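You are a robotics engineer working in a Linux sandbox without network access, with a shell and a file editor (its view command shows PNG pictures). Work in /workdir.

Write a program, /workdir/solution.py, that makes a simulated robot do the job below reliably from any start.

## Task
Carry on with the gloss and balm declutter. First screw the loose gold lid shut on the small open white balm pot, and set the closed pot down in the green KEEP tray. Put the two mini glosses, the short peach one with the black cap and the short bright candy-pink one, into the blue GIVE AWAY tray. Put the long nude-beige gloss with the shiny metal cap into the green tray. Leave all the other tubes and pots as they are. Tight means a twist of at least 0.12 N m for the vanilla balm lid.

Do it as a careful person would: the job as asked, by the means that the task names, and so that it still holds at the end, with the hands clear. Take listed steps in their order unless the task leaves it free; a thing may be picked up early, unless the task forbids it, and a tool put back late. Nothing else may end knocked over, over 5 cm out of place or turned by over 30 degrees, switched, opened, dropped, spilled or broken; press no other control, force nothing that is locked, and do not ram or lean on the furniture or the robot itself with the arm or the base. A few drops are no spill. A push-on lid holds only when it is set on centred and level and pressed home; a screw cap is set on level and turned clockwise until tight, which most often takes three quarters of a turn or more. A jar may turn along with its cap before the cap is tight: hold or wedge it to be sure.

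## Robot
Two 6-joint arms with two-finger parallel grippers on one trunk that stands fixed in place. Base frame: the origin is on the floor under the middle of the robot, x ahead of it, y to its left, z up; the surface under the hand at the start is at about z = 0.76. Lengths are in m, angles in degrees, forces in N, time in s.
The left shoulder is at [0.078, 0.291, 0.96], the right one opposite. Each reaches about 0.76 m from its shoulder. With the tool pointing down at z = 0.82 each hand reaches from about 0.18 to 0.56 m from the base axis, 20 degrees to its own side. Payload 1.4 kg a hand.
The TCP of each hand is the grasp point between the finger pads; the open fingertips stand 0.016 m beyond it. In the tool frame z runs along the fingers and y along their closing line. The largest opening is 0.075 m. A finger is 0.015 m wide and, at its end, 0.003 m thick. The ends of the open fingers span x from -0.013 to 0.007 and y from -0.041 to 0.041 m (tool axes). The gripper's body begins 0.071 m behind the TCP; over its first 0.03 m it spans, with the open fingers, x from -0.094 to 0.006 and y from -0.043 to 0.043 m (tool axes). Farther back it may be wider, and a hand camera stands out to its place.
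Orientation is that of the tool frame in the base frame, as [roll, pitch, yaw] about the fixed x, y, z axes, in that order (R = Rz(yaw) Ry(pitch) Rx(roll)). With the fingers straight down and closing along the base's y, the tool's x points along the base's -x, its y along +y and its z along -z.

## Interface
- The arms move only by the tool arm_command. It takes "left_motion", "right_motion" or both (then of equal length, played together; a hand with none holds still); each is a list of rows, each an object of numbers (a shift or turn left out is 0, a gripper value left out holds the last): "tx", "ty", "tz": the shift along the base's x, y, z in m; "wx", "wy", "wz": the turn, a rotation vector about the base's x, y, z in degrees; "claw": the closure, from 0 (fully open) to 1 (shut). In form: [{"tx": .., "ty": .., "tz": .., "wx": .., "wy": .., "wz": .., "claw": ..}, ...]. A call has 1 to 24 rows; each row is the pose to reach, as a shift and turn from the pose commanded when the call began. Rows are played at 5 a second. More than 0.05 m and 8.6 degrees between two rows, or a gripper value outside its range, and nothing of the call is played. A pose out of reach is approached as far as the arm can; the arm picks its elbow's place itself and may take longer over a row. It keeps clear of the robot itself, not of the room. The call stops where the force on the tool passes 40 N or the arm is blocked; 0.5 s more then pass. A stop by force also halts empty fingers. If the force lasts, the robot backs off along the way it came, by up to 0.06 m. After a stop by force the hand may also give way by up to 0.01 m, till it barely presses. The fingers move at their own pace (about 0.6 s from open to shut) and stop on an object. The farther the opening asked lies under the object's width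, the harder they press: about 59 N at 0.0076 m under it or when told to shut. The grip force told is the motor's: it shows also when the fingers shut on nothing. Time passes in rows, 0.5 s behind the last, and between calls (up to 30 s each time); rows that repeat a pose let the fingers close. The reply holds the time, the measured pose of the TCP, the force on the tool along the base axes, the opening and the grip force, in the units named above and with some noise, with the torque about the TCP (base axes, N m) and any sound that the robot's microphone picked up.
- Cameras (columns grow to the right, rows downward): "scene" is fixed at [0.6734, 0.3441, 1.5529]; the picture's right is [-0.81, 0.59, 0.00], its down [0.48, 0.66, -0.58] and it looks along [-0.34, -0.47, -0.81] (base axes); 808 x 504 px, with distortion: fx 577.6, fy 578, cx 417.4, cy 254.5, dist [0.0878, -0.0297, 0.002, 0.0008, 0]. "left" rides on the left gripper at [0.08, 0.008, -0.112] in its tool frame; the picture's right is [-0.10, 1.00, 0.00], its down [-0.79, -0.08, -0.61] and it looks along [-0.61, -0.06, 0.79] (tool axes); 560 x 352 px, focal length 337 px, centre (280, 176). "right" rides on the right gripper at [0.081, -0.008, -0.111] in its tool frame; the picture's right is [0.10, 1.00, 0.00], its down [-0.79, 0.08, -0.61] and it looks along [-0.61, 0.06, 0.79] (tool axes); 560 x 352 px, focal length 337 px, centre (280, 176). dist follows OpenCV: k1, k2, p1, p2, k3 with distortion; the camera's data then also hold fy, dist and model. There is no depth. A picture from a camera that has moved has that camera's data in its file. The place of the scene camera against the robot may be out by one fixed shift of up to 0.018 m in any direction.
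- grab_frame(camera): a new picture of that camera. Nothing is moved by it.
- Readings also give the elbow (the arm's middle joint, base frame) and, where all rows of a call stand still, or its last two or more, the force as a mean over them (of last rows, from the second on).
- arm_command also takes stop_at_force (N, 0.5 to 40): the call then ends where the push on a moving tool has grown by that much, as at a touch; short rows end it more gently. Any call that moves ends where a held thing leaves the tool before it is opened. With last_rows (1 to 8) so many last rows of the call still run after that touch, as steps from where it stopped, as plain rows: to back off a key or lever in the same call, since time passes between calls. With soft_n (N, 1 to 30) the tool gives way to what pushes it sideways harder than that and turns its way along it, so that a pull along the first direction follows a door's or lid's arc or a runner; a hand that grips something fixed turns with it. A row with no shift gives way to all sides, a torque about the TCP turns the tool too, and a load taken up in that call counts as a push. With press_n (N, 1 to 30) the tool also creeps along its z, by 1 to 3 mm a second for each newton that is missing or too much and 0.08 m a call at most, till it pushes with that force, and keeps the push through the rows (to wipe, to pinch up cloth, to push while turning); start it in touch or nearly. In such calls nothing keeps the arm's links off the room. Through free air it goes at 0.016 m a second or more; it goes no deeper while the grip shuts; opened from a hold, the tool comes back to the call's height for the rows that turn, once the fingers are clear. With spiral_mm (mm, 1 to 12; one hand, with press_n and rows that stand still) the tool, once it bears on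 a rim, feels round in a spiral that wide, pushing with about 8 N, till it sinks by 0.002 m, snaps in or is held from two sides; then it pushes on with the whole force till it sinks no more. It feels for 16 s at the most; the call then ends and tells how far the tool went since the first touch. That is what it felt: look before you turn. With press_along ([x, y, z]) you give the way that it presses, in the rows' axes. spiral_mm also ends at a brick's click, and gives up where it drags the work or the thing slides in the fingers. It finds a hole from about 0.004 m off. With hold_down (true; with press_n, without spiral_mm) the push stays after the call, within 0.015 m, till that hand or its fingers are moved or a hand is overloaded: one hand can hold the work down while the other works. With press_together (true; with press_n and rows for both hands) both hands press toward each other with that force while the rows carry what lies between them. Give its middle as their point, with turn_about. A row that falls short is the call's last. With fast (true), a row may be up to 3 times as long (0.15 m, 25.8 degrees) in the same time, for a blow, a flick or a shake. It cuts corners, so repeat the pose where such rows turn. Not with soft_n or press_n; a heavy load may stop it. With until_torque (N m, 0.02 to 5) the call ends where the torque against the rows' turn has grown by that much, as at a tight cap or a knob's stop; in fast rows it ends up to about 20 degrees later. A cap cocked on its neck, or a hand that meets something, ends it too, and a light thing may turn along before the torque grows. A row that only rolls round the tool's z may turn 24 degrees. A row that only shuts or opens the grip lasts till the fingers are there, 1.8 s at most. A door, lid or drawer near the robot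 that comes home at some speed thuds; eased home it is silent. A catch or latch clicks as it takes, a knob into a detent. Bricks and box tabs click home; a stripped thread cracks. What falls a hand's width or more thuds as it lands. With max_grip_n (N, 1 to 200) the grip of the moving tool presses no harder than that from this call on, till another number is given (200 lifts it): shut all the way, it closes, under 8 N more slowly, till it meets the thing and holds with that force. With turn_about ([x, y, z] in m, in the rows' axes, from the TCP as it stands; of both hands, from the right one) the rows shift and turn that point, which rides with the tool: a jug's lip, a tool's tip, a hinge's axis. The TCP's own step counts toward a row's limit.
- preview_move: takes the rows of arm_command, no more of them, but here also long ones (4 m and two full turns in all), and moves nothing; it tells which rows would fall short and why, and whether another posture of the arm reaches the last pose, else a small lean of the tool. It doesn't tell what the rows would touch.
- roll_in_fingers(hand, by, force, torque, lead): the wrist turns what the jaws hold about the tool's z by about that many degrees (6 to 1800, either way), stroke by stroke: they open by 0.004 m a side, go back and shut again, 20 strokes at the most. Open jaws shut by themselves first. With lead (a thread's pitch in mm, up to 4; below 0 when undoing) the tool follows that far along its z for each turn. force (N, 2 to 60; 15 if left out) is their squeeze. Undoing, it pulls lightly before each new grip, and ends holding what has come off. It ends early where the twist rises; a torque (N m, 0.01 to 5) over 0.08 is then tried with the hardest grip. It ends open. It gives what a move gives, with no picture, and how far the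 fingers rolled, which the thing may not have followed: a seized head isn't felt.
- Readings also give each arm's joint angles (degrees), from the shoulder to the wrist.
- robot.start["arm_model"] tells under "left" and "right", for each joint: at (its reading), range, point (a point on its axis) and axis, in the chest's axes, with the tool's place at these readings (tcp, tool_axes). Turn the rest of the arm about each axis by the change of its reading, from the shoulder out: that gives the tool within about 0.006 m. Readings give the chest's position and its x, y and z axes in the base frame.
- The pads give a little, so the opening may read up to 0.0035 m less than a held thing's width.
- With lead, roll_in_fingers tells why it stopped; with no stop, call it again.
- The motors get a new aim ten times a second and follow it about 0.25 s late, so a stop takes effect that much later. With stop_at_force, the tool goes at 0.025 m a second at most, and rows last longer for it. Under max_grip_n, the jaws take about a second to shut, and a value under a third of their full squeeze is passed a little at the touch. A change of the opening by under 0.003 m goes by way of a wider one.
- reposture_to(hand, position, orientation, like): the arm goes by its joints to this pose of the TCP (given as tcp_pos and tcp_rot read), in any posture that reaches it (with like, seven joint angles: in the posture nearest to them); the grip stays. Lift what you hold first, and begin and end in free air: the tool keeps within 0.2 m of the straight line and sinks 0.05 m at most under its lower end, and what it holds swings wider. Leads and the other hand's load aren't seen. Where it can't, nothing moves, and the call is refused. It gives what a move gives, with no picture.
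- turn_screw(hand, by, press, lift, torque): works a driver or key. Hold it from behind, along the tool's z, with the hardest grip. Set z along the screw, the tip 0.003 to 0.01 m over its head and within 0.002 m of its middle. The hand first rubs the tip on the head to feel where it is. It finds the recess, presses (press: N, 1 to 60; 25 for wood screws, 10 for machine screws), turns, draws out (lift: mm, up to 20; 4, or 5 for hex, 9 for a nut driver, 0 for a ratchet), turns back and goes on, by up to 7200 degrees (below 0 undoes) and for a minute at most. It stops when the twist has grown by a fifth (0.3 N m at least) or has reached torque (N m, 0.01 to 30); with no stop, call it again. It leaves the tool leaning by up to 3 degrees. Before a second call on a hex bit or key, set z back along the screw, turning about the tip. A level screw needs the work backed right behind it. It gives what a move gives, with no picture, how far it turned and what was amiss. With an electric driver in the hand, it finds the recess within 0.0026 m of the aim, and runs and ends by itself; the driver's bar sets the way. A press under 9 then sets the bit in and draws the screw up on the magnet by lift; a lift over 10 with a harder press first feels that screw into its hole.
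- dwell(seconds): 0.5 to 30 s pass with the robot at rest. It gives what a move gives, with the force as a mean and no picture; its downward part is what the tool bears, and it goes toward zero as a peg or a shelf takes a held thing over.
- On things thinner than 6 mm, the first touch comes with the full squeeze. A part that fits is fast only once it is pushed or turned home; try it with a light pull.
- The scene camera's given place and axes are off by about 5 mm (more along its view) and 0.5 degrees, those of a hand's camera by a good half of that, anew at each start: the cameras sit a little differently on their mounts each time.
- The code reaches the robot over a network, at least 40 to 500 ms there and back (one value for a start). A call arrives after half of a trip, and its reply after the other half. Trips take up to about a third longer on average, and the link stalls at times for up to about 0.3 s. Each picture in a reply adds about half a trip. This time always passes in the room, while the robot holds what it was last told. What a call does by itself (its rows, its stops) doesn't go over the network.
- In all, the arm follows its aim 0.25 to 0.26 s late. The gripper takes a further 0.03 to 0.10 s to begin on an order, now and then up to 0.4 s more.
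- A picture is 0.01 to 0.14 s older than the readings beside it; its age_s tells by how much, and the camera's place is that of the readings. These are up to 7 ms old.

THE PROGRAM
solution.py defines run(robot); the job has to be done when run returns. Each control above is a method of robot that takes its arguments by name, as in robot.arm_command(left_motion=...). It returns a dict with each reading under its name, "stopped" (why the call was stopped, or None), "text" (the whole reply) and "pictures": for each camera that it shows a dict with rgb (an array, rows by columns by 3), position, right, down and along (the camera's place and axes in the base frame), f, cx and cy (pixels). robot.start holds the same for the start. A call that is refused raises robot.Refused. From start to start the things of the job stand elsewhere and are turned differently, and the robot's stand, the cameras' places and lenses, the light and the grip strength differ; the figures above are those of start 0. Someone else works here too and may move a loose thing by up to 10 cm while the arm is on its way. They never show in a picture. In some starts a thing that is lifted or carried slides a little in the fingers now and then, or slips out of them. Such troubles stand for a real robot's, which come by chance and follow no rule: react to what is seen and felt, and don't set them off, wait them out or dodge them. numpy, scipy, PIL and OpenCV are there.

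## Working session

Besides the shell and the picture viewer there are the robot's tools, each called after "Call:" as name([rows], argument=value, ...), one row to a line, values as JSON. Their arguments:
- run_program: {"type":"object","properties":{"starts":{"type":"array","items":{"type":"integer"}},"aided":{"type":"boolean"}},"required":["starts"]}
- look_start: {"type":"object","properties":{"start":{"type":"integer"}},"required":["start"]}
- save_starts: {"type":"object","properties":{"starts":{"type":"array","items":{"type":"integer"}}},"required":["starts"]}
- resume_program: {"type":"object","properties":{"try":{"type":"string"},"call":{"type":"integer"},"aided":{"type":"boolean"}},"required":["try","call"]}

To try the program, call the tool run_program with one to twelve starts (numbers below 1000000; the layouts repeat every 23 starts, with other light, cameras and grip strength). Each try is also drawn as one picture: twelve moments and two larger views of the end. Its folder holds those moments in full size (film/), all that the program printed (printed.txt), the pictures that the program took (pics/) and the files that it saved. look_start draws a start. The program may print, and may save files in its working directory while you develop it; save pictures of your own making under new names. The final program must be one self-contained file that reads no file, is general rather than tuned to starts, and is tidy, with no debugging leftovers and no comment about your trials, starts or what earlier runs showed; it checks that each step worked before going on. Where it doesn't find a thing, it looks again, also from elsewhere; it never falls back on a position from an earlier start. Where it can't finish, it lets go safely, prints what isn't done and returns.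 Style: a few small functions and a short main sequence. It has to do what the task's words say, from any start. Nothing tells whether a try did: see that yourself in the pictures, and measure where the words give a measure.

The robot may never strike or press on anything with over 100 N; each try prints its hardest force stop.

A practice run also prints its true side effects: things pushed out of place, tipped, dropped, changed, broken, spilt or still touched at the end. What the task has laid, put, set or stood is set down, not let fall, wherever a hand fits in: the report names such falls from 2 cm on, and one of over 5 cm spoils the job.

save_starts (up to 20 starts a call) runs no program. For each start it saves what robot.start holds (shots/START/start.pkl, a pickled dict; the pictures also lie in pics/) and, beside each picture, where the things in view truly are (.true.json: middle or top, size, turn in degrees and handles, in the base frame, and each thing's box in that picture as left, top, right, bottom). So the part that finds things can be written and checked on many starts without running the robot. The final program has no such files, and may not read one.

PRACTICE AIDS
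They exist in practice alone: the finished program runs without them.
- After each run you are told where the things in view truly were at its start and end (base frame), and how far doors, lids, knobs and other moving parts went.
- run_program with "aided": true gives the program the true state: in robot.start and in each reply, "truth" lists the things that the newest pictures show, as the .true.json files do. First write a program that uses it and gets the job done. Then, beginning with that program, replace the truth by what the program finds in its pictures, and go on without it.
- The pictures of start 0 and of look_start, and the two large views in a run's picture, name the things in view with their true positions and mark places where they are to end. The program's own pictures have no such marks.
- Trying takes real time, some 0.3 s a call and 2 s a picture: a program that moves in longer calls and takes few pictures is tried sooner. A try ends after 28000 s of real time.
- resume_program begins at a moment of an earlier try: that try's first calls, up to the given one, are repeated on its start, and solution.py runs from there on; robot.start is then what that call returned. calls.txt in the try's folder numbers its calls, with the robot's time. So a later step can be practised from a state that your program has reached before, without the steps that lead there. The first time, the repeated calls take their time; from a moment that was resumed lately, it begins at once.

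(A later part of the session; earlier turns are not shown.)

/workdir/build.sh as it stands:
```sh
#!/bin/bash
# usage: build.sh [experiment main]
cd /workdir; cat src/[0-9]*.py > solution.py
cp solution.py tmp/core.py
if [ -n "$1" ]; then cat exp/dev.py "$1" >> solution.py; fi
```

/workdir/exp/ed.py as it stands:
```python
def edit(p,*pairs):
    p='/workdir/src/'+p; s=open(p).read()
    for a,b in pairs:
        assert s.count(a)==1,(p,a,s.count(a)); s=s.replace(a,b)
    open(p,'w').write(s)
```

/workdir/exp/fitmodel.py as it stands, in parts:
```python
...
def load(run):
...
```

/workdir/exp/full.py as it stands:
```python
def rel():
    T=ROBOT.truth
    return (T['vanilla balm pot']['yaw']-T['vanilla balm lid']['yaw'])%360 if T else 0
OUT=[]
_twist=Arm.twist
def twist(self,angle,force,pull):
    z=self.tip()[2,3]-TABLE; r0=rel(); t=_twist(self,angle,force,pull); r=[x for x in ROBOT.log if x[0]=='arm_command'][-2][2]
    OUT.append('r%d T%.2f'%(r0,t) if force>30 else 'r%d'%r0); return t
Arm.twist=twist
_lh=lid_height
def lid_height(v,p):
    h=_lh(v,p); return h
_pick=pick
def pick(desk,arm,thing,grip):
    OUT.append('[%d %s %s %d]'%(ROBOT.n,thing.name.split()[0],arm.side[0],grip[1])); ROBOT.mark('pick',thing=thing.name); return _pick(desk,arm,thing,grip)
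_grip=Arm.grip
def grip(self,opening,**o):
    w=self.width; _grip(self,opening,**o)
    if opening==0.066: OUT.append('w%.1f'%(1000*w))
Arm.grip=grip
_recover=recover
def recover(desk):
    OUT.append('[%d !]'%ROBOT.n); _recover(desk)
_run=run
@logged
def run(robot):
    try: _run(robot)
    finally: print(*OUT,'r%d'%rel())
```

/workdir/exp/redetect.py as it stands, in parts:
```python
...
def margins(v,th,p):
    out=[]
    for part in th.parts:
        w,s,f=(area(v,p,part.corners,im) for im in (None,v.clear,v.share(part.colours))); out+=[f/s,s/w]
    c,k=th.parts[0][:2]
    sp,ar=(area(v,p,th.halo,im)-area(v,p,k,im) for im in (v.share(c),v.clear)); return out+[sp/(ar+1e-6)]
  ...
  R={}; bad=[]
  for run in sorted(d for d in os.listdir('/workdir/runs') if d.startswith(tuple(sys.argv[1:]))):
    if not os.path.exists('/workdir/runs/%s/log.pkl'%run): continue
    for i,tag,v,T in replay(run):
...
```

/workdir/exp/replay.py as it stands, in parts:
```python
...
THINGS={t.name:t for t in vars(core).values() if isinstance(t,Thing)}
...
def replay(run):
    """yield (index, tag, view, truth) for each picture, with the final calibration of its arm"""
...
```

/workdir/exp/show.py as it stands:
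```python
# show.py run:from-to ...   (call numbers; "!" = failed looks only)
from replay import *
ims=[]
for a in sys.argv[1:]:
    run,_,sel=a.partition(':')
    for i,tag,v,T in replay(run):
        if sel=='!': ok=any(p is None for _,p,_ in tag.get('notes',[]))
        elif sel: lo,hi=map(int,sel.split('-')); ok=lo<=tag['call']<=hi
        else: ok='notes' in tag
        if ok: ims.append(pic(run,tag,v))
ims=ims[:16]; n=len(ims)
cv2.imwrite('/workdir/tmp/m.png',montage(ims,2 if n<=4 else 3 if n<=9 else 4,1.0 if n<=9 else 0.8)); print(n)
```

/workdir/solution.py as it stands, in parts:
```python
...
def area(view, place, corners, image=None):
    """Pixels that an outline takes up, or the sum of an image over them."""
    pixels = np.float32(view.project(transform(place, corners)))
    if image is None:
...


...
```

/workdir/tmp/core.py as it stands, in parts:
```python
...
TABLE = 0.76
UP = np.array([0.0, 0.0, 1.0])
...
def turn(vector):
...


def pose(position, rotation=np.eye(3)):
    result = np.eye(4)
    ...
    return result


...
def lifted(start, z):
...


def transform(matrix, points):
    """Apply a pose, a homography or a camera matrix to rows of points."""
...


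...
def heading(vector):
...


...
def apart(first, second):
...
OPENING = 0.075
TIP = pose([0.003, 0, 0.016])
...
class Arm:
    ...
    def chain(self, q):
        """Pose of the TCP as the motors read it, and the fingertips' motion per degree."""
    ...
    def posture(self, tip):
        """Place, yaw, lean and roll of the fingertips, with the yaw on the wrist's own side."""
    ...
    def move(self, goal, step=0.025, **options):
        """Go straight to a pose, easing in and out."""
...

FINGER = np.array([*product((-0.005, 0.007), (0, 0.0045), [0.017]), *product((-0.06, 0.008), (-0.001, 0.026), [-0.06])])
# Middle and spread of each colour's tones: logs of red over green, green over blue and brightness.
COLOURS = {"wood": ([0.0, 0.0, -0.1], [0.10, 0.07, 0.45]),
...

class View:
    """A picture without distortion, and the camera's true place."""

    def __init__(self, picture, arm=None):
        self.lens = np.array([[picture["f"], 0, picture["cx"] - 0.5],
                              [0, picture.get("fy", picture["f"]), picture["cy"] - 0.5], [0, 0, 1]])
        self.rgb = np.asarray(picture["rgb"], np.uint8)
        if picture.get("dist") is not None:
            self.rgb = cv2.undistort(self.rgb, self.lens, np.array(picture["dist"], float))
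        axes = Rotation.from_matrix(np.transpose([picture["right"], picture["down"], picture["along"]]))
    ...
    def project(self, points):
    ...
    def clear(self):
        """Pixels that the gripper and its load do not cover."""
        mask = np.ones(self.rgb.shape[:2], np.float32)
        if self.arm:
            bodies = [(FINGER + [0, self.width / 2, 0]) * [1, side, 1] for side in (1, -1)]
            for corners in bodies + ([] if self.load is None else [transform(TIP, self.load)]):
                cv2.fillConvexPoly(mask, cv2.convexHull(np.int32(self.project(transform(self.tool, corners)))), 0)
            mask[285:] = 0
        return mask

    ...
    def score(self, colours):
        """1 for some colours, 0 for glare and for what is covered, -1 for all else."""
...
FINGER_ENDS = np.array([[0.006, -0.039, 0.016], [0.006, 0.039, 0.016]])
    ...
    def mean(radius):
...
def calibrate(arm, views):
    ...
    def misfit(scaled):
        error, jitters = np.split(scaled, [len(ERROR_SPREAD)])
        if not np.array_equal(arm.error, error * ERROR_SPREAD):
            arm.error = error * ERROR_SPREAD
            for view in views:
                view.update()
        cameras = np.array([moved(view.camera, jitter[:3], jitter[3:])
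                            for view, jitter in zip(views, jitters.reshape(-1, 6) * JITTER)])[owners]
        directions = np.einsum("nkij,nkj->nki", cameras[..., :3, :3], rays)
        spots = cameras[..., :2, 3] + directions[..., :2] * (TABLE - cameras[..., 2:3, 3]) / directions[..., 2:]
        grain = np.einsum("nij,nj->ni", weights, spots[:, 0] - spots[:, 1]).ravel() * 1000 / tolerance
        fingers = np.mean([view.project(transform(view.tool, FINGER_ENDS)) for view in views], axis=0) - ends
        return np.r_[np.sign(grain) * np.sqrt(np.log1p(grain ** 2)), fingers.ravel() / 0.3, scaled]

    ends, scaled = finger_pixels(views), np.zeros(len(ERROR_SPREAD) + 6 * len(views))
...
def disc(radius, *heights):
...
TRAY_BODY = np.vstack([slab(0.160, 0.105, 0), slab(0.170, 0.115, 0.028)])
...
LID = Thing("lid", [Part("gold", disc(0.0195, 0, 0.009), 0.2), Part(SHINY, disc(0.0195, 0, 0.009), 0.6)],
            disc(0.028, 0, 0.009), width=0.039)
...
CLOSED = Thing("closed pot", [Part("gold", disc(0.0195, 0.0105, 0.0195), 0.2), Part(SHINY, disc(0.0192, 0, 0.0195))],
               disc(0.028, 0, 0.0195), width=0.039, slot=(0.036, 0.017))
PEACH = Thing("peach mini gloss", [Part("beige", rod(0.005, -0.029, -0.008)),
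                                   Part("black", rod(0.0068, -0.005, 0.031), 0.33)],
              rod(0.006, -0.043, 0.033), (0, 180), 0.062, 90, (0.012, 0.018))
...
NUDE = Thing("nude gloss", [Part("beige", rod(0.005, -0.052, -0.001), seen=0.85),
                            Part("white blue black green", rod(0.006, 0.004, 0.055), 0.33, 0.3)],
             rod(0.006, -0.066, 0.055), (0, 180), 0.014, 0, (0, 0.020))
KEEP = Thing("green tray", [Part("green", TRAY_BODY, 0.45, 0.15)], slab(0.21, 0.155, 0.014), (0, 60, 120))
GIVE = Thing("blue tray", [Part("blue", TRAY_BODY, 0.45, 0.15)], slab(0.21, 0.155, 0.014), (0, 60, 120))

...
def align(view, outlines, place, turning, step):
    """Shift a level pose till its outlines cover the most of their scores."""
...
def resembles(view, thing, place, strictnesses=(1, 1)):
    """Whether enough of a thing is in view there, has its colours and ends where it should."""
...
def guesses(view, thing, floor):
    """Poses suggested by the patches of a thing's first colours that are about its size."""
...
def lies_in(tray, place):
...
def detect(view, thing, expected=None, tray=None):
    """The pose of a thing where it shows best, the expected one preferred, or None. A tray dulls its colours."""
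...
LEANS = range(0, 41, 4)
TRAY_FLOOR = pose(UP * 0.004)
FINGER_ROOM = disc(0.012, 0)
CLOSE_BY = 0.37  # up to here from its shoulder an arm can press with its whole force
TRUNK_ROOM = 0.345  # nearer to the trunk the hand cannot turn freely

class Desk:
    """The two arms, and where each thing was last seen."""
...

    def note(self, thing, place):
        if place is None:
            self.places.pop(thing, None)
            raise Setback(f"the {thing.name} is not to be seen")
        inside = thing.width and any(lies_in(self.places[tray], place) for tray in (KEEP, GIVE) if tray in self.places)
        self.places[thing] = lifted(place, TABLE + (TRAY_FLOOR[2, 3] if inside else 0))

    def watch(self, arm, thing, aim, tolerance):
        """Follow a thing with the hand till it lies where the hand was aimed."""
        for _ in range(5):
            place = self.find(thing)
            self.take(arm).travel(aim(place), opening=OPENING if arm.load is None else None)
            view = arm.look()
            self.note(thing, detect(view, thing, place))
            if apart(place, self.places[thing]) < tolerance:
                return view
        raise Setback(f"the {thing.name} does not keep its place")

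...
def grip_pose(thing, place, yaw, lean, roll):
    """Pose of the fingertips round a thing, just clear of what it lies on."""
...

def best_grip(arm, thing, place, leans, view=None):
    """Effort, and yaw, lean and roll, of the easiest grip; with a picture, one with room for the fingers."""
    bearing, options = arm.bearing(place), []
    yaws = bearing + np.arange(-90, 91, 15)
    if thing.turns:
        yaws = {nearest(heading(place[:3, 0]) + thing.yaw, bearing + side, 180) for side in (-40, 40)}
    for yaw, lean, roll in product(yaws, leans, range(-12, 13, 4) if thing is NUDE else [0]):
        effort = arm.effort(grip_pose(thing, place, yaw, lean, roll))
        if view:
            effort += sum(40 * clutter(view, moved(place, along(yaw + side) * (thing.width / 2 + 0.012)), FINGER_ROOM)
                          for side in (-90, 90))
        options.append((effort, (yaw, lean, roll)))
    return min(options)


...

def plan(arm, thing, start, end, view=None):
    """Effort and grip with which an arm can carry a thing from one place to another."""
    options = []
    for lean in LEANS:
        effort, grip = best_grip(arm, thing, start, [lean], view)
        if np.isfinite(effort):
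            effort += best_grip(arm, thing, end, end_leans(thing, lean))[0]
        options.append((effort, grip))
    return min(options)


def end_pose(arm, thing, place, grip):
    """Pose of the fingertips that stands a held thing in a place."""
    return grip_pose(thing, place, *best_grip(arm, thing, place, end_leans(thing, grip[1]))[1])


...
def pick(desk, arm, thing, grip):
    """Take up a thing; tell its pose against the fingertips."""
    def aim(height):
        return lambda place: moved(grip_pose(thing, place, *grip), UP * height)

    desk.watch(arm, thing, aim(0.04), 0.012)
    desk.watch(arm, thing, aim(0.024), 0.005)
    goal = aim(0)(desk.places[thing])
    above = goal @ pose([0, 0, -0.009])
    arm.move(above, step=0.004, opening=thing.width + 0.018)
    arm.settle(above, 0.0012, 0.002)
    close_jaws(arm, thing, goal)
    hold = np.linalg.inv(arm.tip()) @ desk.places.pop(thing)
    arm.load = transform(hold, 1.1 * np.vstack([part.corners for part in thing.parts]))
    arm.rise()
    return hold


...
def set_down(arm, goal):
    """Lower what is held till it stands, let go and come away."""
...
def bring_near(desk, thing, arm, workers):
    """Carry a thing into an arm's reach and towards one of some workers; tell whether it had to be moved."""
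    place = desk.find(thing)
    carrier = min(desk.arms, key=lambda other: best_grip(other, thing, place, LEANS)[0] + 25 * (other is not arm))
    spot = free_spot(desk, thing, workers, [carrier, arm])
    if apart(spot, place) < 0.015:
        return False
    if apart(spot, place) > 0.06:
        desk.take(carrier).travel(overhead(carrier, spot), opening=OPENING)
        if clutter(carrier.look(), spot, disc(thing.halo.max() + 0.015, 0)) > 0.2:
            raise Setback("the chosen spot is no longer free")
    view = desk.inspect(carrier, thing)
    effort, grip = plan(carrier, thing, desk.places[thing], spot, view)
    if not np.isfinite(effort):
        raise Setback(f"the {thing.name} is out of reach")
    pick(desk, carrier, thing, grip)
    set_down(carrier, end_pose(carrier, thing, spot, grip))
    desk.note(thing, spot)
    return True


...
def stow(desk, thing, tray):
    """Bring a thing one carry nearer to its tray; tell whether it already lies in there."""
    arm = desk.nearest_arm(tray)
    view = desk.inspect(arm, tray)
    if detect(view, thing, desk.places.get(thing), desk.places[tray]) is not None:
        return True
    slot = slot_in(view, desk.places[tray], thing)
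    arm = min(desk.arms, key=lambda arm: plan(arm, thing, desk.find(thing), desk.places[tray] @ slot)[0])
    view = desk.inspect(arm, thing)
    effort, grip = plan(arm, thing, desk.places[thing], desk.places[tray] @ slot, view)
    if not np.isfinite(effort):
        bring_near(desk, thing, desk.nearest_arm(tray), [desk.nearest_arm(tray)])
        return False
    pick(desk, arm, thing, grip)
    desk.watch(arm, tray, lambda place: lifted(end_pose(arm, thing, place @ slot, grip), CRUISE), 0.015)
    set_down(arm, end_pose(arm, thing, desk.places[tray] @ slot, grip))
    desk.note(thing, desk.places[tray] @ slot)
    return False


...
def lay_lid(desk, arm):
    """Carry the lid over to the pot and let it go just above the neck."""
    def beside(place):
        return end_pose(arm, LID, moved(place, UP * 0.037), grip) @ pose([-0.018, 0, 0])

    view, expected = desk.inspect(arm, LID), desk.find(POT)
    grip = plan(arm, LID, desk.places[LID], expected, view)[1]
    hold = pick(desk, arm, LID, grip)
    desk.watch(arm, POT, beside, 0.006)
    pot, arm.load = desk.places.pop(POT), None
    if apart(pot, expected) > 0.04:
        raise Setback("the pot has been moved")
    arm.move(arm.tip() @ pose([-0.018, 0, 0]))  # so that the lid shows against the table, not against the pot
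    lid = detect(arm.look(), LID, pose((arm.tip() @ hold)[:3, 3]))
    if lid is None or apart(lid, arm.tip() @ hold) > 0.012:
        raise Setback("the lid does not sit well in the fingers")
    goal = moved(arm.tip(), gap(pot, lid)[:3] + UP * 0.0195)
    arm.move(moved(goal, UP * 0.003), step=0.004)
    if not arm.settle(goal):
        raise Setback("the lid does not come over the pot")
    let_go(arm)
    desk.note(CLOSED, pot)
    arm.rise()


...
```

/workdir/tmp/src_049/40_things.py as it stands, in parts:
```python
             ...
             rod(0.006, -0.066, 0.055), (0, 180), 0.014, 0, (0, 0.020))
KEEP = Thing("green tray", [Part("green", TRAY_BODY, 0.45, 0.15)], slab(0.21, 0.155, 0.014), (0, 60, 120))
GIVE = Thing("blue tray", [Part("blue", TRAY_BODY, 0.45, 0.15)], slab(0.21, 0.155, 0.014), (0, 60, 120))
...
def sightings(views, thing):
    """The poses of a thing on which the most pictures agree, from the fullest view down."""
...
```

```bash
cd /workdir; cp -r src tmp/src_050; cd exp; python3 - <<'E'
from ed import edit
edit('20_view.py',
("""FINGER = np.array([*product((-0.005, 0.007), (0, 0.0045), [0.017]), *product((-0.06, 0.008), (-0.001, 0.026), [-0.06])])
""","""FINGER = np.linspace([*product((-0.005, 0.001, 0.007), (0, 0.0045), [0.017])],
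                     [*product((-0.06, -0.026, 0.008), (-0.001, 0.026), [-0.06])], 30).reshape(-1, 3)
"""),
("""class View:
""","""def fingers(opening):
    \"\"\"Points all over each of the two fingers, in the tool's axes.\"\"\"
    return [(FINGER + [0, opening / 2, 0]) * [1, side, 1] for side in (1, -1)]


class View:
"""),
("""            bodies = [(FINGER + [0, self.width / 2, 0]) * [1, side, 1] for side in (1, -1)]
            for corners in bodies + ([] if self.load is None else [transform(TIP, self.load)]):
""","""            for corners in fingers(self.width) + ([] if self.load is None else [transform(TIP, self.load)]):
"""))
edit('30_calib.py',
("""        fingers = np.mean([view.project(transform(view.tool, FINGER_ENDS)) for view in views], axis=0) - ends
        return np.r_[np.sign(grain) * np.sqrt(np.log1p(grain ** 2)), fingers.ravel() / 0.3, scaled]
""","""        drawn = np.mean([view.project(transform(view.tool, FINGER_ENDS)) for view in views], axis=0)
        return np.r_[np.sign(grain) * np.sqrt(np.log1p(grain ** 2)), (drawn - ends).ravel() / 0.3, scaled]
"""))
edit('50_handling.py',
("""FINGER_ROOM = disc(0.012, 0)
""","""FINGER_ROOM = disc(0.012, 0)
SPARE = 0.018  # by which the jaws open wider than a thing
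"""),
("""    def note(self, thing, place):
""","""    def trays(self):
        return [self.places[tray] for tray in (KEEP, GIVE) if tray in self.places]

    def note(self, thing, place):
"""),
("""any(lies_in(self.places[tray], place) for tray in (KEEP, GIVE) if tray in self.places)""","""any(lies_in(tray, place) for tray in self.trays())"""),
("""    def watch(self, arm, thing, aim, tolerance):""","""    def watch(self, arm, thing, aim, tolerance, opening=OPENING):"""),
("""opening=OPENING if arm.load is None else None)""","""opening=opening if arm.load is None else None)"""),
("""def best_grip(arm, thing, place, leans, view=None):
    \"\"\"Effort, and yaw, lean and roll, of the easiest grip; with a picture, one with room for the fingers.\"\"\"
""","""def crowding(tray, tip, opening):
    \"\"\"By how much the fingers come too near to the wall of a tray, on the fingertips' side of it.\"\"\"
    points = transform(np.linalg.inv(tray) @ tip @ np.linalg.inv(TIP), np.vstack(fingers(opening)))
    excess = np.abs(points[points[:, 2] < TRAY_BODY[:, 2].max() + 0.002, :2]) - [0.073, 0.0455]
    outside = np.linalg.norm(np.maximum(excess, 0), axis=1) + np.minimum(excess.max(1), 0) - 0.011
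    return np.max(0.007 + (outside if lies_in(tray, tip) else -outside), initial=0)


def best_grip(desk, arm, thing, place, leans, view=None):
    \"\"\"Effort, and yaw, lean and roll, of the easiest grip clear of the trays, and of all else that a picture shows.\"\"\"
"""),
("""        effort = arm.effort(grip_pose(thing, place, yaw, lean, roll))
""","""        tip = grip_pose(thing, place, yaw, lean, roll)
        effort = arm.effort(tip) + sum(1500 * crowding(tray, tip, thing.width + SPARE) for tray in desk.trays())
"""),
("def plan(arm, thing,","def plan(desk, arm, thing,"),
("best_grip(arm, thing, start, [lean], view)","best_grip(desk, arm, thing, start, [lean], view)"),
("best_grip(arm, thing, end, end_leans","best_grip(desk, arm, thing, end, end_leans"),
("def end_pose(arm, thing,","def end_pose(desk, arm, thing,"),
("*best_grip(arm, thing, place, end_leans","*best_grip(desk, arm, thing, place, end_leans"),
("""    desk.watch(arm, thing, aim(0.024), 0.005)
""","""    desk.watch(arm, thing, aim(0.024), 0.005, opening=thing.width + SPARE)
"""),
("""    arm.move(above, step=0.004, opening=thing.width + 0.018)
""","""    arm.move(above, step=0.004)
"""),
("""    carrier = min(desk.arms, key=lambda other: best_grip(other, thing, place, LEANS)[0] + 25 * (other is not arm))
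""","""    carrier = min(desk.arms, key=lambda other: best_grip(desk, other, thing, place, LEANS)[0] + 25 * (other is not arm))
"""),
("plan(carrier, thing,","plan(desk, carrier, thing,"),
("end_pose(carrier, thing,","end_pose(desk, carrier, thing,"),
("lambda arm: plan(arm, thing,","lambda arm: plan(desk, arm, thing,"),
("grip = plan(arm, thing,","grip = plan(desk, arm, thing,"),
("lifted(end_pose(arm, thing,","lifted(end_pose(desk, arm, thing,"),
("set_down(arm, end_pose(arm, thing,","set_down(arm, end_pose(desk, arm, thing,"))
edit('60_lid.py',("end_pose(arm, LID,","end_pose(desk, arm, LID,"),("plan(arm, LID,","plan(desk, arm, LID,"))
E
cd ..; ./build.sh; awk 'length>120' solution.py
cat > exp/grips.py <<'E'
# grips.py : which grips the planner takes in each layout, with and without the tray term (true places, no errors)
import sys,json,glob,pickle,time,numpy as np
sys.path.insert(0,'/workdir/tmp')
import core
from core import *
real=core.crowding
for s in map(int,sys.argv[1:]):
    T={}
    for f in glob.glob('/workdir/shots/%d/**/*.true.json'%s,recursive=True):
        d=json.load(open(f)); d=d if isinstance(d,list) else d.get('things',d)
        for t in d:
            if 'centre' in t: T[t['name']]=t
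    class R: start=pickle.load(open('/workdir/shots/%d/start.pkl'%s,'rb'))
    desk=Desk(R); P=lambda n,o=0: pose([*T[n]['centre'][:2],TABLE],turn(UP*(T[n]['yaw']+o)))
    desk.places={KEEP:P('keep tray'),GIVE:P('give away tray')}
    out=[]
    for th,pl,tr in [(CLOSED,pose([0.37,-0.03,TABLE]),KEEP),(PEACH,P('peach mini lip gloss',90),GIVE),(NUDE,P('nude lip gloss',90)@pose([0.015,0,0]),KEEP)]:
        if th is CLOSED: pl=pose([*T['vanilla balm pot']['centre'][:2],TABLE])
        end=desk.places[tr]@TRAY_FLOOR@pose([*th.slot,0]); o=[]
        for f in (lambda *a:0,real):
            core.crowding=f
            (e,g),arm=min(((plan(desk,a,th,pl,end),a) for a in desk.arms),key=lambda x:x[0][0])
            if not np.isfinite(e): o.append('-'); continue
            ep=end_pose(desk,arm,th,end,g); c=[1000*max(real(t,p,th.width+SPARE) for t in desk.trays()) for p in(grip_pose(th,pl,*g),ep)]
            o.append('%s %d,%d>%d,%d c%d,%d'%(arm.side[0],g[1],g[2],*arm.posture(ep)[4:].round(),*c))
        out.append(th.name.split()[0]+' '+' / '.join(o))
    print(s,' | '.join(out),flush=True)
E
cd exp; (python3 grips.py 0 1 2 3 4 5 6 7 8 9 10 11 > ../tmp/g1.txt 2>&1 &); python3 grips.py 12 13 14 15 16 17 18 19 20 21 22 > ../tmp/g2.txt 2>&1; sleep 15; cat ../tmp/g1.txt ../tmp/g2.txt
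```

```text
0 closed r 20,0>20,0 c0,0 / r 20,0>20,0 c0,0 | peach l 28,0>0,0 c0,0 / l 28,0>0,0 c0,0 | nude r 0,0>0,0 c0,0 / r 0,0>0,0 c0,0
1 closed l 16,0>16,0 c0,7 / l 16,0>16,0 c0,0 | peach l 28,0>0,0 c0,0 / l 28,0>0,0 c0,0 | nude r 0,0>0,0 c0,0 / r 0,0>0,0 c0,0
2 closed r 20,0>20,0 c0,0 / r 20,0>20,0 c0,0 | peach l 36,0>0,0 c0,0 / l 36,0>0,0 c0,0 | nude r 0,8>0,0 c0,0 / r 0,8>0,0 c0,0
3 closed r 0,0>0,0 c0,0 / r 0,0>0,0 c0,0 | peach l 28,0>0,0 c0,0 / l 28,0>0,0 c0,0 | nude r 0,0>0,0 c0,0 / r 0,0>0,0 c0,0
4 closed l 0,0>0,0 c0,7 / l 12,0>12,0 c0,0 | peach l 20,0>0,0 c0,0 / l 20,0>0,0 c0,0 | nude r 0,0>0,0 c0,0 / r 0,0>0,0 c0,0
5 closed r 16,0>16,0 c0,0 / r 16,0>16,0 c0,0 | peach l 28,0>4,0 c0,0 / l 28,0>4,0 c0,0 | nude r 0,0>0,0 c0,0 / r 0,0>0,0 c0,0
6 closed l 20,0>20,0 c0,8 / l 20,0>20,0 c0,6 | peach l 20,0>0,0 c0,0 / l 20,0>0,0 c0,0 | nude r 0,0>0,0 c0,0 / r 0,0>0,0 c0,0
7 closed l 32,0>32,0 c0,1 / l 32,0>32,0 c0,1 | peach l 24,0>0,0 c0,0 / l 24,0>0,0 c0,0 | nude r 0,0>0,0 c3,0 / r 0,0>0,0 c1,0
8 closed l 0,0>0,0 c0,14 / l 0,0>0,0 c0,0 | peach l 20,0>0,0 c0,0 / l 20,0>0,0 c0,0 | nude r 0,0>0,0 c0,0 / r 0,0>0,0 c0,0
9 closed r 0,0>0,0 c0,4 / r 0,0>0,0 c0,0 | peach l 32,0>0,0 c0,0 / l 32,0>0,0 c0,0 | nude r 0,0>0,0 c0,0 / r 0,0>0,0 c0,0
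10 closed r 0,0>0,0 c0,0 / r 0,0>0,0 c0,0 | peach l 12,0>0,0 c0,0 / l 12,0>0,0 c0,0 | nude r 0,0>0,0 c0,0 / r 0,0>0,0 c0,0
11 closed l 28,0>28,0 c0,1 / l 28,0>28,0 c0,1 | peach l 24,0>0,0 c0,0 / l 24,0>0,0 c0,0 | nude r 0,0>0,0 c0,0 / r 0,0>0,0 c0,0
12 closed r 28,0>28,0 c0,1 / r 28,0>28,0 c0,0 | peach l 20,0>0,0 c0,0 / l 20,0>0,0 c0,0 | nude r 0,0>0,0 c0,0 / r 0,0>0,0 c0,0
13 closed l 0,0>0,0 c0,6 / l 0,0>0,0 c0,0 | peach l 24,0>0,0 c0,0 / l 24,0>0,0 c0,0 | nude r 0,0>0,0 c0,0 / r 0,0>0,0 c0,0
14 closed l 28,0>28,0 c0,3 / l 28,0>28,0 c0,3 | peach l 24,0>0,0 c0,0 / l 24,0>0,0 c0,0 | nude r 0,0>0,0 c0,0 / r 0,0>0,0 c0,0
15 closed r 0,0>0,0 c0,13 / r 0,0>0,0 c0,0 | peach l 28,0>0,0 c0,0 / l 28,0>0,0 c0,0 | nude r 0,0>0,0 c0,0 / r 0,0>0,0 c0,0
16 closed l 20,0>20,0 c0,8 / l 20,0>20,0 c0,0 | peach l 20,0>0,0 c0,0 / l 20,0>0,0 c0,0 | nude r 0,0>0,0 c0,0 / r 0,0>0,0 c0,0
17 closed l 0,0>0,0 c0,2 / r 0,0>0,0 c0,0 | peach l 12,0>0,0 c0,0 / l 12,0>0,0 c0,0 | nude r 0,0>0,0 c0,0 / r 0,0>0,0 c0,0
18 closed l 0,0>0,0 c0,6 / l 0,0>0,0 c0,0 | peach l 24,0>0,0 c0,0 / l 24,0>0,0 c0,0 | nude r 0,0>0,0 c0,0 / r 0,0>0,0 c0,0
19 closed r 16,0>16,0 c0,0 / r 16,0>16,0 c0,0 | peach l 24,0>0,0 c0,0 / l 24,0>0,0 c0,0 | nude r 0,0>0,0 c0,0 / r 0,0>0,0 c0,0
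20 closed r 24,0>24,0 c0,1 / r 24,0>24,0 c0,0 | peach l 24,0>0,0 c0,0 / l 24,0>0,0 c0,0 | nude r 0,0>0,0 c0,0 / r 0,0>0,0 c0,0
21 closed l 24,0>24,0 c0,1 / l 24,0>24,0 c0,0 | peach l 24,0>0,0 c0,0 / l 24,0>0,0 c0,0 | nude r 0,0>0,0 c0,0 / r 0,0>0,0 c0,0
22 closed r 0,0>0,0 c0,7 / r 0,0>0,0 c0,0 | peach l 16,0>0,0 c0,0 / l 16,0>0,0 c0,0 | nude r 0,0>0,0 c0,0 / r 0,0>0,0 c0,0
```

```bash
cd /workdir; grep -c crowding src/50_handling.py; ./build.sh exp/full.py; tail -3 solution.py
```

```text
2
def run(robot):
    try: _run(robot)
    finally: print(*OUT,'r%d'%rel())
```

Call:
run_program(starts=[214,237,236,229], aided=true)

```text
start 214: the program ran to its end; ended at 762 s after 419 calls; force stops 0; side effects: none; picture: runs/051_start214/film.png
truly, at the start (base frame, m): vanilla balm pot middle [0.501, 0.144, 0.768], turned 24.0 degrees; keep tray top [0.406, -0.208, 0.764], turned 166.0 degrees; peach mini lip gloss middle [0.59, 0.163, 0.767], turned -39.0 degrees; give away tray middle [0.364, 0.279, 0.774], turned -100.0 degrees; pink mini lip gloss middle [0.601, 0.153, 0.766], turned -39.0 degrees; nude lip gloss middle [0.529, -0.165, 0.767], turned -174.0 degrees; keep tray middle [0.406, -0.208, 0.774], turned 166.0 degrees; nude lip gloss wand middle [0.531, -0.184, 0.767], turned -174.0 degrees; vanilla balm lid middle [0.52, -0.04, 0.764], turned -90.0 degrees; clear lip gloss middle [0.604, -0.152, 0.767], turned 176.0 degrees; clear lip gloss wand middle [0.603, -0.171, 0.767], turned 176.0 degrees; coral lip gloss middle [0.617, -0.182, 0.767], turned -4.0 degrees; coral lip gloss wand middle [0.619, -0.164, 0.767], turned -4.0 degrees; swatch tile middle [0.58, 0.455, 0.763], turned -87.0 degrees; slim cherry lipstick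 middle [0.62, -0.046, 0.766], turned -22.0 degrees; slim cherry lipstick cap middle [0.638, -0.001, 0.766], turned -22.0 degrees
truly, at the end (base frame, m): vanilla balm pot middle [0.445, -0.197, 0.772], turned 109.0 degrees; keep tray top [0.407, -0.208, 0.764], turned 166.0 degrees; peach mini lip gloss middle [0.376, 0.25, 0.771], turned -12.0 degrees; give away tray middle [0.364, 0.279, 0.774], turned -100.0 degrees; pink mini lip gloss middle [0.342, 0.285, 0.77], turned -9.0 degrees; nude lip gloss middle [0.423, -0.233, 0.771], turned 76.0 degrees; keep tray middle [0.407, -0.208, 0.774], turned 166.0 degrees; pink mini lip gloss wand middle [0.344, 0.297, 0.77], turned -9.0 degrees; peach mini lip gloss wand middle [0.379, 0.266, 0.771], turned -12.0 degrees; nude lip gloss wand middle [0.404, -0.228, 0.771], turned 76.0 degrees; vanilla balm lid middle [0.445, -0.197, 0.779], turned 20.0 degrees; glass of water middle [0.5, -0.55, 0.806], turned -90.0 degrees; makeup brush middle [0.56, -0.44, 0.776], turned -10.0 degrees; swatch tile middle [0.58, 0.455, 0.763], turned -87.0 degrees
[70 open l 8] [100 lid r 16] w37.5 w37.5 r89 r197 r304 r52 T0.26 r89 T0.30 r89 T0.42 [244 closed r 8] [283 peach l 28] [319 pink l 32] [368 nude r 0] r89

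start 237: the program ran to its end; ended at 811 s after 401 calls; force stops 0; side effects: none; picture: runs/051_start237/film.png
truly, at the start (base frame, m): vanilla balm pot middle [0.501, 0.144, 0.768], turned 24.0 degrees; keep tray top [0.406, -0.208, 0.764], turned 166.0 degrees; peach mini lip gloss middle [0.59, 0.163, 0.767], turned -39.0 degrees; give away tray middle [0.364, 0.279, 0.774], turned -100.0 degrees; pink mini lip gloss middle [0.601, 0.153, 0.766], turned -39.0 degrees; nude lip gloss middle [0.529, -0.165, 0.767], turned -174.0 degrees; keep tray middle [0.406, -0.208, 0.774], turned 166.0 degrees; nude lip gloss wand middle [0.531, -0.184, 0.767], turned -174.0 degrees; vanilla balm lid middle [0.52, -0.04, 0.764], turned -90.0 degrees; clear lip gloss middle [0.604, -0.152, 0.767], turned 176.0 degrees; clear lip gloss wand middle [0.603, -0.171, 0.767], turned 176.0 degrees; coral lip gloss middle [0.617, -0.182, 0.767], turned -4.0 degrees; coral lip gloss wand middle [0.619, -0.164, 0.767], turned -4.0 degrees; swatch tile middle [0.58, 0.455, 0.763], turned -87.0 degrees; slim cherry lipstick middle [0.62, -0.046, 0.766], turned -22.0 degrees; slim cherry lipstick cap middle [0.638, -0.001, 0.766], turned -22.0 degrees
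truly, at the end (base frame, m): vanilla balm pot middle [0.446, -0.203, 0.772], turned 94.0 degrees; keep tray top [0.406, -0.208, 0.764], turned 166.0 degrees; peach mini lip gloss middle [0.392, 0.252, 0.771], turned 6.0 degrees; give away tray middle [0.364, 0.279, 0.774], turned -100.0 degrees; pink mini lip gloss middle [0.345, 0.285, 0.77], turned -7.0 degrees; nude lip gloss middle [0.42, -0.233, 0.771], turned 76.0 degrees; keep tray middle [0.406, -0.208, 0.774], turned 166.0 degrees; pink mini lip gloss wand middle [0.347, 0.298, 0.77], turned -7.0 degrees; peach mini lip gloss wand middle [0.39, 0.268, 0.771], turned 6.0 degrees; nude lip gloss wand middle [0.401, -0.229, 0.771], turned 76.0 degrees; vanilla balm lid middle [0.446, -0.203, 0.779], turned 27.0 degrees; glass of water middle [0.5, -0.55, 0.806], turned -90.0 degrees; makeup brush middle [0.56, -0.44, 0.776], turned -10.0 degrees; swatch tile middle [0.58, 0.455, 0.763], turned -87.0 degrees
[70 open l 8] [100 lid r 16] w37.3 w37.5 r67 r175 r282 r29 T0.18 r67 T0.31 r67 T0.30 [234 closed r 8] [274 peach l 28] [313 pink l 32] [351 nude r 0] r67

start 236: the program ran to its end; ended at 899 s after 480 calls; force stops 0; side effects: none; picture: runs/051_start236/film.png
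truly, at the start (base frame, m): vanilla balm pot middle [0.522, 0.19, 0.768], turned 137.0 degrees; keep tray top [0.386, -0.098, 0.764], turned -35.0 degrees; peach mini lip gloss middle [0.59, 0.213, 0.767], turned -39.0 degrees; give away tray middle [0.381, 0.347, 0.774], turned 1.0 degrees; pink mini lip gloss middle [0.601, 0.203, 0.766], turned -39.0 degrees; nude lip gloss middle [0.529, -0.115, 0.767], turned -174.0 degrees; keep tray middle [0.386, -0.098, 0.774], turned -35.0 degrees; vanilla balm lid middle [0.52, 0.01, 0.764], turned -90.0 degrees; nude lip gloss wand middle [0.531, -0.134, 0.767], turned -174.0 degrees; clear lip gloss middle [0.604, -0.102, 0.767], turned 176.0 degrees; clear lip gloss wand middle [0.603, -0.121, 0.767], turned 176.0 degrees; swatch tile middle [0.58, 0.505, 0.763], turned -87.0 degrees; coral lip gloss wand middle [0.619, -0.114, 0.767], turned -4.0 degrees; coral lip gloss middle [0.617, -0.132, 0.767], turned -4.0 degrees; slim cherry lipstick middle [0.62, 0.004, 0.766], turned -22.0 degrees
truly, at the end (base frame, m): vanilla balm pot middle [0.346, -0.091, 0.772], turned -133.0 degrees; keep tray top [0.386, -0.098, 0.764], turned -35.0 degrees; peach mini lip gloss middle [0.386, 0.328, 0.771], turned 91.0 degrees; give away tray middle [0.381, 0.347, 0.774], turned 1.0 degrees; pink mini lip gloss middle [0.404, 0.351, 0.77], turned -89.0 degrees; nude lip gloss middle [0.388, -0.077, 0.771], turned -125.0 degrees; keep tray middle [0.386, -0.098, 0.774], turned -35.0 degrees; peach mini lip gloss wand middle [0.37, 0.328, 0.771], turned 91.0 degrees; pink mini lip gloss wand middle [0.392, 0.35, 0.77], turned -89.0 degrees; glass of water middle [0.5, -0.5, 0.806], turned -90.0 degrees; vanilla balm lid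 middle [0.346, -0.091, 0.779], turned 16.0 degrees; nude lip gloss wand middle [0.404, -0.088, 0.771], turned -125.0 degrees; makeup brush middle [0.56, -0.39, 0.776], turned -10.0 degrees; swatch tile middle [0.58, 0.505, 0.763], turned -87.0 degrees
Trying again: the green tray is not to be seen
[71 open l 8] [98 lid l 24] w37.4 w37.7 r211 r318 r65 r172 T0.29 r210 T0.25 r211 T0.37 [228 closed l 20] [248 !] [329 closed l 0] [363 peach l 28] [398 pink l 32] [436 nude r 0] r211

start 229: the program ran to its end; ended at 692 s after 388 calls; force stops 0; side effects: none; picture: runs/051_start229/film.png
truly, at the start (base frame, m): vanilla balm pot middle [0.395, -0.008, 0.768], turned 69.0 degrees; keep tray top [0.335, -0.191, 0.764], turned 28.0 degrees; peach mini lip gloss middle [0.54, 0.113, 0.767], turned -39.0 degrees; give away tray middle [0.377, 0.207, 0.774], turned -78.0 degrees; pink mini lip gloss middle [0.551, 0.103, 0.766], turned -39.0 degrees; nude lip gloss middle [0.479, -0.215, 0.767], turned -174.0 degrees; keep tray middle [0.335, -0.191, 0.774], turned 28.0 degrees; vanilla balm lid middle [0.47, -0.09, 0.764], turned -90.0 degrees; nude lip gloss wand middle [0.481, -0.234, 0.767], turned -174.0 degrees; peach mini lip gloss wand middle [0.55, 0.125, 0.767], turned -39.0 degrees; dusty rose lip gloss middle [0.569, 0.103, 0.767], turned -40.0 degrees; pink mini lip gloss wand middle [0.559, 0.113, 0.766], turned -39.0 degrees; plum lip gloss middle [0.577, 0.089, 0.767], turned -40.0 degrees; clear lip gloss middle [0.554, -0.202, 0.767], turned 176.0 degrees; clear lip gloss wand middle [0.553, -0.221, 0.767], turned 176.0 degrees; pearl lip oil middle [0.586, 0.058, 0.769], turned -40.0 degrees
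truly, at the end (base frame, m): vanilla balm pot middle [0.309, -0.227, 0.772], turned 157.0 degrees; keep tray top [0.335, -0.191, 0.764], turned 28.0 degrees; peach mini lip gloss middle [0.354, 0.2, 0.771], turned 10.0 degrees; give away tray middle [0.377, 0.207, 0.774], turned -78.0 degrees; pink mini lip gloss middle [0.4, 0.189, 0.77], turned 12.0 degrees; nude lip gloss middle [0.339, -0.165, 0.771], turned 118.0 degrees; keep tray middle [0.335, -0.191, 0.774], turned 28.0 degrees; vanilla balm lid middle [0.309, -0.227, 0.779], turned -36.0 degrees; peach mini lip gloss wand middle [0.351, 0.215, 0.771], turned 10.0 degrees; nude lip gloss wand middle [0.322, -0.173, 0.771], turned 118.0 degrees; pink mini lip gloss wand middle [0.397, 0.201, 0.77], turned 12.0 degrees; glass of water middle [0.45, -0.6, 0.806], turned -90.0 degrees; swatch tile middle [0.53, 0.405, 0.763], turned -87.0 degrees; makeup brush middle [0.51, -0.49, 0.776], turned -10.0 degrees; clear lip gloss wand middle [0.553, -0.221, 0.767], turned 176.0 degrees; coral lip gloss middle [0.567, -0.232, 0.767], turned -4.0 degrees
[68 open r 0] [94 lid r 0] w37.4 w38.0 r193 r301 r48 r155 T0.24 r193 T0.26 r194 T0.34 [228 closed r 0] [270 peach l 20] [307 pink l 20] [343 nude r 0] r193
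```

```bash
cd /workdir/exp; python3 show.py 051_start236:226-250 051_start214:368-378 051_start237:351-360; python3 trace.py 051_start236 244 252 keep | cut -c1-200; cat > one.py <<'E'
from redetect import *
for i,tag,v,T in replay('051_start236'):
    if 245<=tag['call']<=248 and 'notes' in tag:
        name,p,b=tag['notes'][0]; th=THINGS[name]
        outl=[(np.cumsum(v.score(part.colours),axis=1),part.corners) for part in th.parts]
        print(np.array(margins(v,th,b)))
        for g in chain([b],guesses(v,th,TABLE)):
            s,q=align(v,outl,g,th.turns,np.ptp(th.halo[:,1])/12+0.002)
            print(round(s),q[:2,3].round(3),round(heading(q[:3,0])),resembles(v,th,q),np.array(margins(v,th,q)))
E
python3 one.py
```

```text
10
244 l arm_c 5 [403.3, 182.5, 2.6, -18.6, 19.7, -0.0] el121 w37.3 [2.9, -0.7, -0.8] 
245 l arm_c 8 [403.1, 182.2, 44.1, -18.7, 19.7, 0.1] el118 w37.3 [0.7, 0.3, -2.4] 
246 l arm_c 21 [431.2, -103.2, 44.8, -32.1, 20.0, -0.1] el46 w37.3 [-3.9, 6.4, -0.9] 
247 l dwell 0 [431.2, -103.3, 44.8, -32.1, 20.0, -0.1] el46 w37.3 [-3.8, 6.3, 0.4] 
248 PIC left [('keep tray', [0.386, -0.098, 0.774], -35.0, 0)]
     note green tray None
249 l dwell 0 [431.2, -103.4, 44.8, -32.1, 20.0, -0.1] el46 w37.3 [-4.2, 5.7, -0.5] 
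250 l arm_c 21 [403.5, 182.4, 43.4, -18.9, 19.4, 0.3] el118 w37.3 [3.3, -3.1, -2.1] 
251 l arm_c 6 [401.0, 182.4, 9.7, -18.7, 19.7, 0.0] el121 w37.3 [0.2, -0.4, 1.3] 
252 l arm_c 4 [404.4, 182.8, 11.5, -18.4, 20.0, 0.0] el120 w37.3 [-1.1, -0.3, -1.4] 
[0.7  0.13 0.03]
21036 [ 0.39 -0.1 ] 145 False [ 0.71  0.14 -0.  ]
20629 [ 0.41 -0.11] 145 True [ 0.71  0.25 -0.  ]
21036 [ 0.39 -0.1 ] 144 False [ 0.71  0.14 -0.  ]
21035 [ 0.39 -0.1 ] 144 False [ 0.71  0.14 -0.  ]
20993 [ 0.39 -0.1 ] 145 False [0.71 0.14 0.  ]
20590 [ 0.41 -0.11] -35 True [0.7  0.27 0.  ]
21016 [ 0.39 -0.1 ] -35 False [ 0.71  0.14 -0.  ]
```

View /workdir/tmp/m.png

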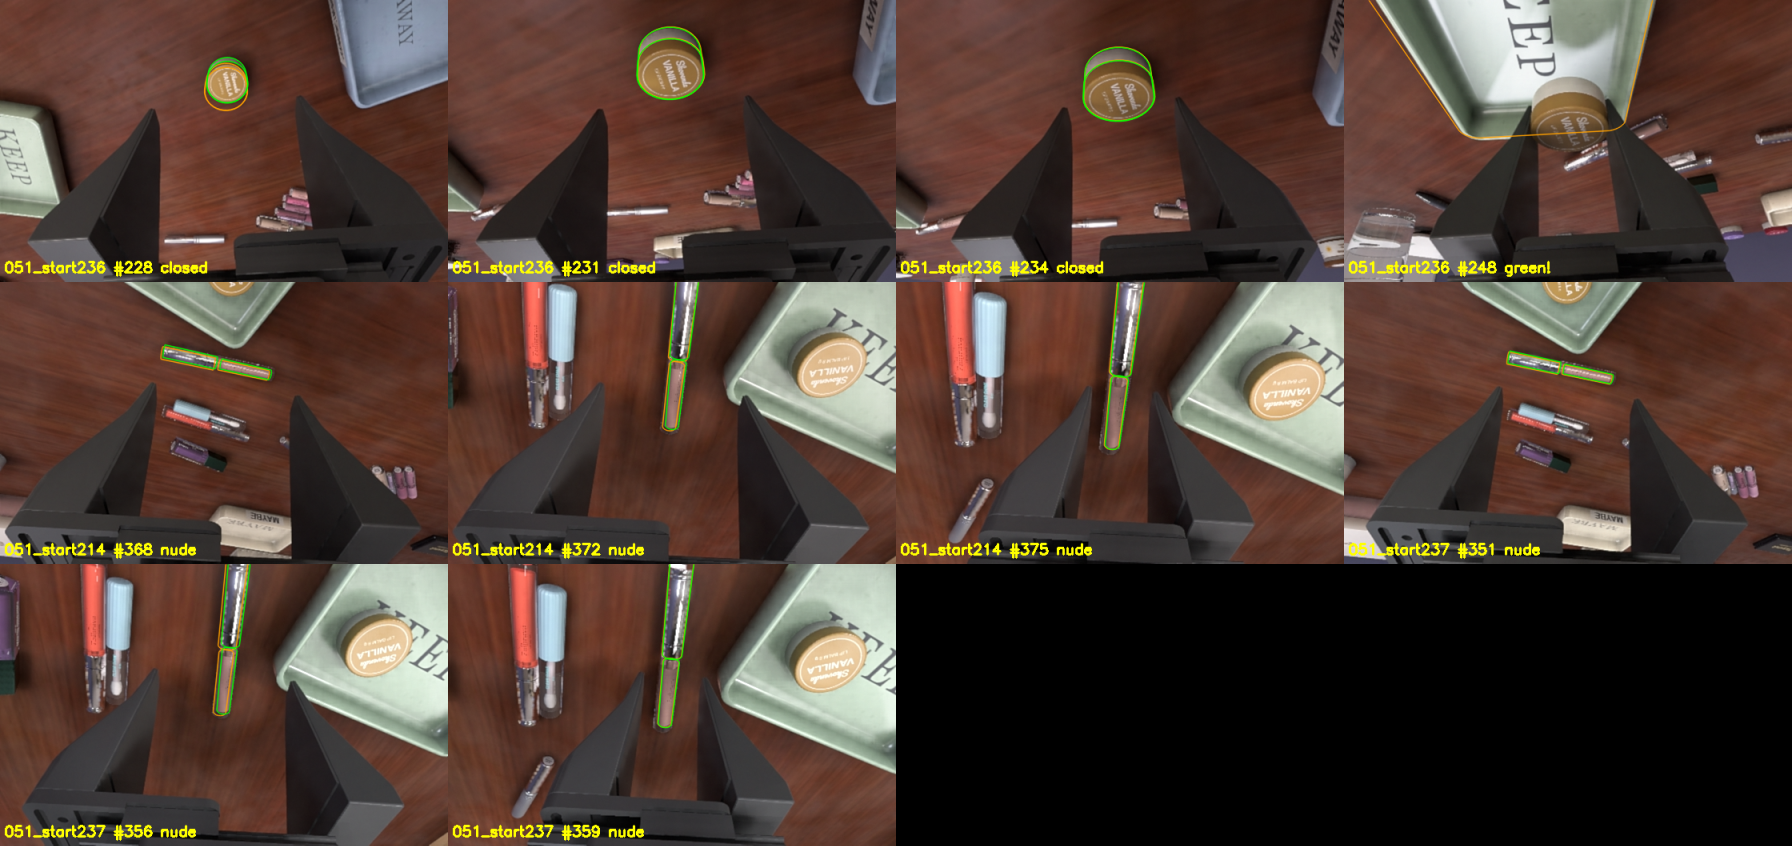

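```bash
cd /workdir/exp; cat > trayseen.py <<'E'
from redetect import *
import dataclasses
N={'green tray':'keep tray','blue tray':'give away tray'}
S=[];
def variant(th,seen): return dataclasses.replace(th,parts=[th.parts[0]._replace(seen=seen)])
for run in sorted(d for d in os.listdir('/workdir/runs') if d.startswith(tuple(sys.argv[1:]))):
    if not os.path.exists('/workdir/runs/%s/log.pkl'%run): continue
    for i,tag,v,T in replay(run):
        if 'notes' not in tag or 'load' not in tag: continue
        name,p,b=tag['notes'][0]; th=THINGS[name]
        if b is None or name not in N or tag['load'] is None: continue
        m=margins(v,th,b); S.append(m[1])
        q,r=detect(v,th,b),detect(v,variant(th,0.06),b)
        d=lambda x: None if x is None else round(1000*apart(x,b))
        if d(q)!=d(r) or d(r) is None or d(r)>8: print(run,tag['call'],name,'seen %.2f'%m[1],'shift old',d(q),'new',d(r),flush=True)
        v.__dict__.pop('odds',None)
print(len(S),np.percentile(S,[0,1,5,25,50]))
E
(python3 trayseen.py 040 041 042 044 > ../tmp/t1.txt 2>&1 &); python3 trayseen.py 03 048 051; sleep 20; cat ../tmp/t1.txt
```

```text
039_start27 713 green tray seen 0.61 shift old 28 new 28
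048_start119 254 green tray seen 0.22 shift old 27 new 27
051_start236 248 green tray seen 0.13 shift old 23 new 4
103 [0.13 0.16 0.27 0.44 0.6 ]
040_start62 308 green tray seen 0.62 shift old 12 new 12
042_start105 263 green tray seen 0.62 shift old 25 new 25
044_start108 244 green tray seen 0.66 shift old 17 new 17
97 [0.2  0.22 0.26 0.43 0.58]
```

```bash
cd /workdir/exp; sed -i 's/TRAY_BODY, 0.45, 0.15)/TRAY_BODY, 0.45, 0.07)/' ../src/40_things.py; cd ..; ./build.sh; grep -n "TRAY_BODY, 0" solution.py; cd exp; cat > traysurvey.py <<'E'
from replay import *
import os,dataclasses
def variant(th,seen): return dataclasses.replace(th,parts=[th.parts[0]._replace(seen=seen)])
W=[]
for run in sorted(d for d in os.listdir('/workdir/runs') if d.startswith(tuple(sys.argv[1:]))):
    if not os.path.exists('/workdir/runs/%s/log.pkl'%run): continue
    views=[v for i,tag,v,T in replay(run)[:20]]
    for th in (KEEP,GIVE):
        a,b=sightings(views,variant(th,0.15)),sightings(views,th)
        W.append(1000*apart(a[0],b[0]) if a and b else -1)
        if abs(W[-1])>0.5: print(run,th.name,len(a),len(b),W[-1])
print(len(W),'surveys, worst %.1f mm'%max(W))
E
(python3 traysurvey.py 040 042 044 > ../tmp/t1.txt 2>&1 &); python3 traysurvey.py 039 048 051; sleep 25; cat ../tmp/t1.txt; cd ..; awk 'length>120' solution.py | wc -l; tail -4 solution.py
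```

```text
604:KEEP = Thing("green tray", [Part("green", TRAY_BODY, 0.45, 0.07)], slab(0.21, 0.155, 0.014), (0, 60, 120))
605:GIVE = Thing("blue tray", [Part("blue", TRAY_BODY, 0.45, 0.07)], slab(0.21, 0.155, 0.014), (0, 60, 120))
039_start29 blue tray 2 2 38.23752937310969
32 surveys, worst 38.2 mm
0
        if (thing, tray) not in stowed or not achieve(stow, desk, thing, tray):
            print(f"Not done: the {thing.name} is not in the {tray.name}.")
    with suppress(Setback):
        desk.take(None)
```

```bash
cd /workdir/exp; cat ../tmp/t1.txt; cat > one.py <<'E'
from redetect import *
import dataclasses
L=replay('039_start29')[:20]
print('true',L[-1][3]['give away tray'])
for i,tag,v,T in L:
    p=detect(v,GIVE)
    if p is not None: print(tag['camera'],tag['call'],p[:2,3].round(3),round(heading(p[:3,0])),np.array(margins(v,GIVE,p)),round(area(v,p,GIVE.halo,v.clear)))
E
python3 one.py; grep -c "dev.py\|Logged" ../solution.py
```

```text
44 surveys, worst 0.0 mm
true {'name': 'give away tray', 'centre': [0.381, 0.347, 0.774], 'size': [0.17, 0.115, 0.028], 'yaw': 1.0, 'tilt': 0, 'foot_top_z': [0.76, 0.788]}
left 4 [0.39 0.34] -178 [0.99 0.69 0.03] 24571
left 22 [0.43 0.38] 76 [0.82 0.29 0.01] 6022
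right 35 [0.38 0.35] -177 [0.87 0.11 0.05] 2569
left 61 [0.42 0.37] -89 [0.98 0.34 0.01] 24393
0
```

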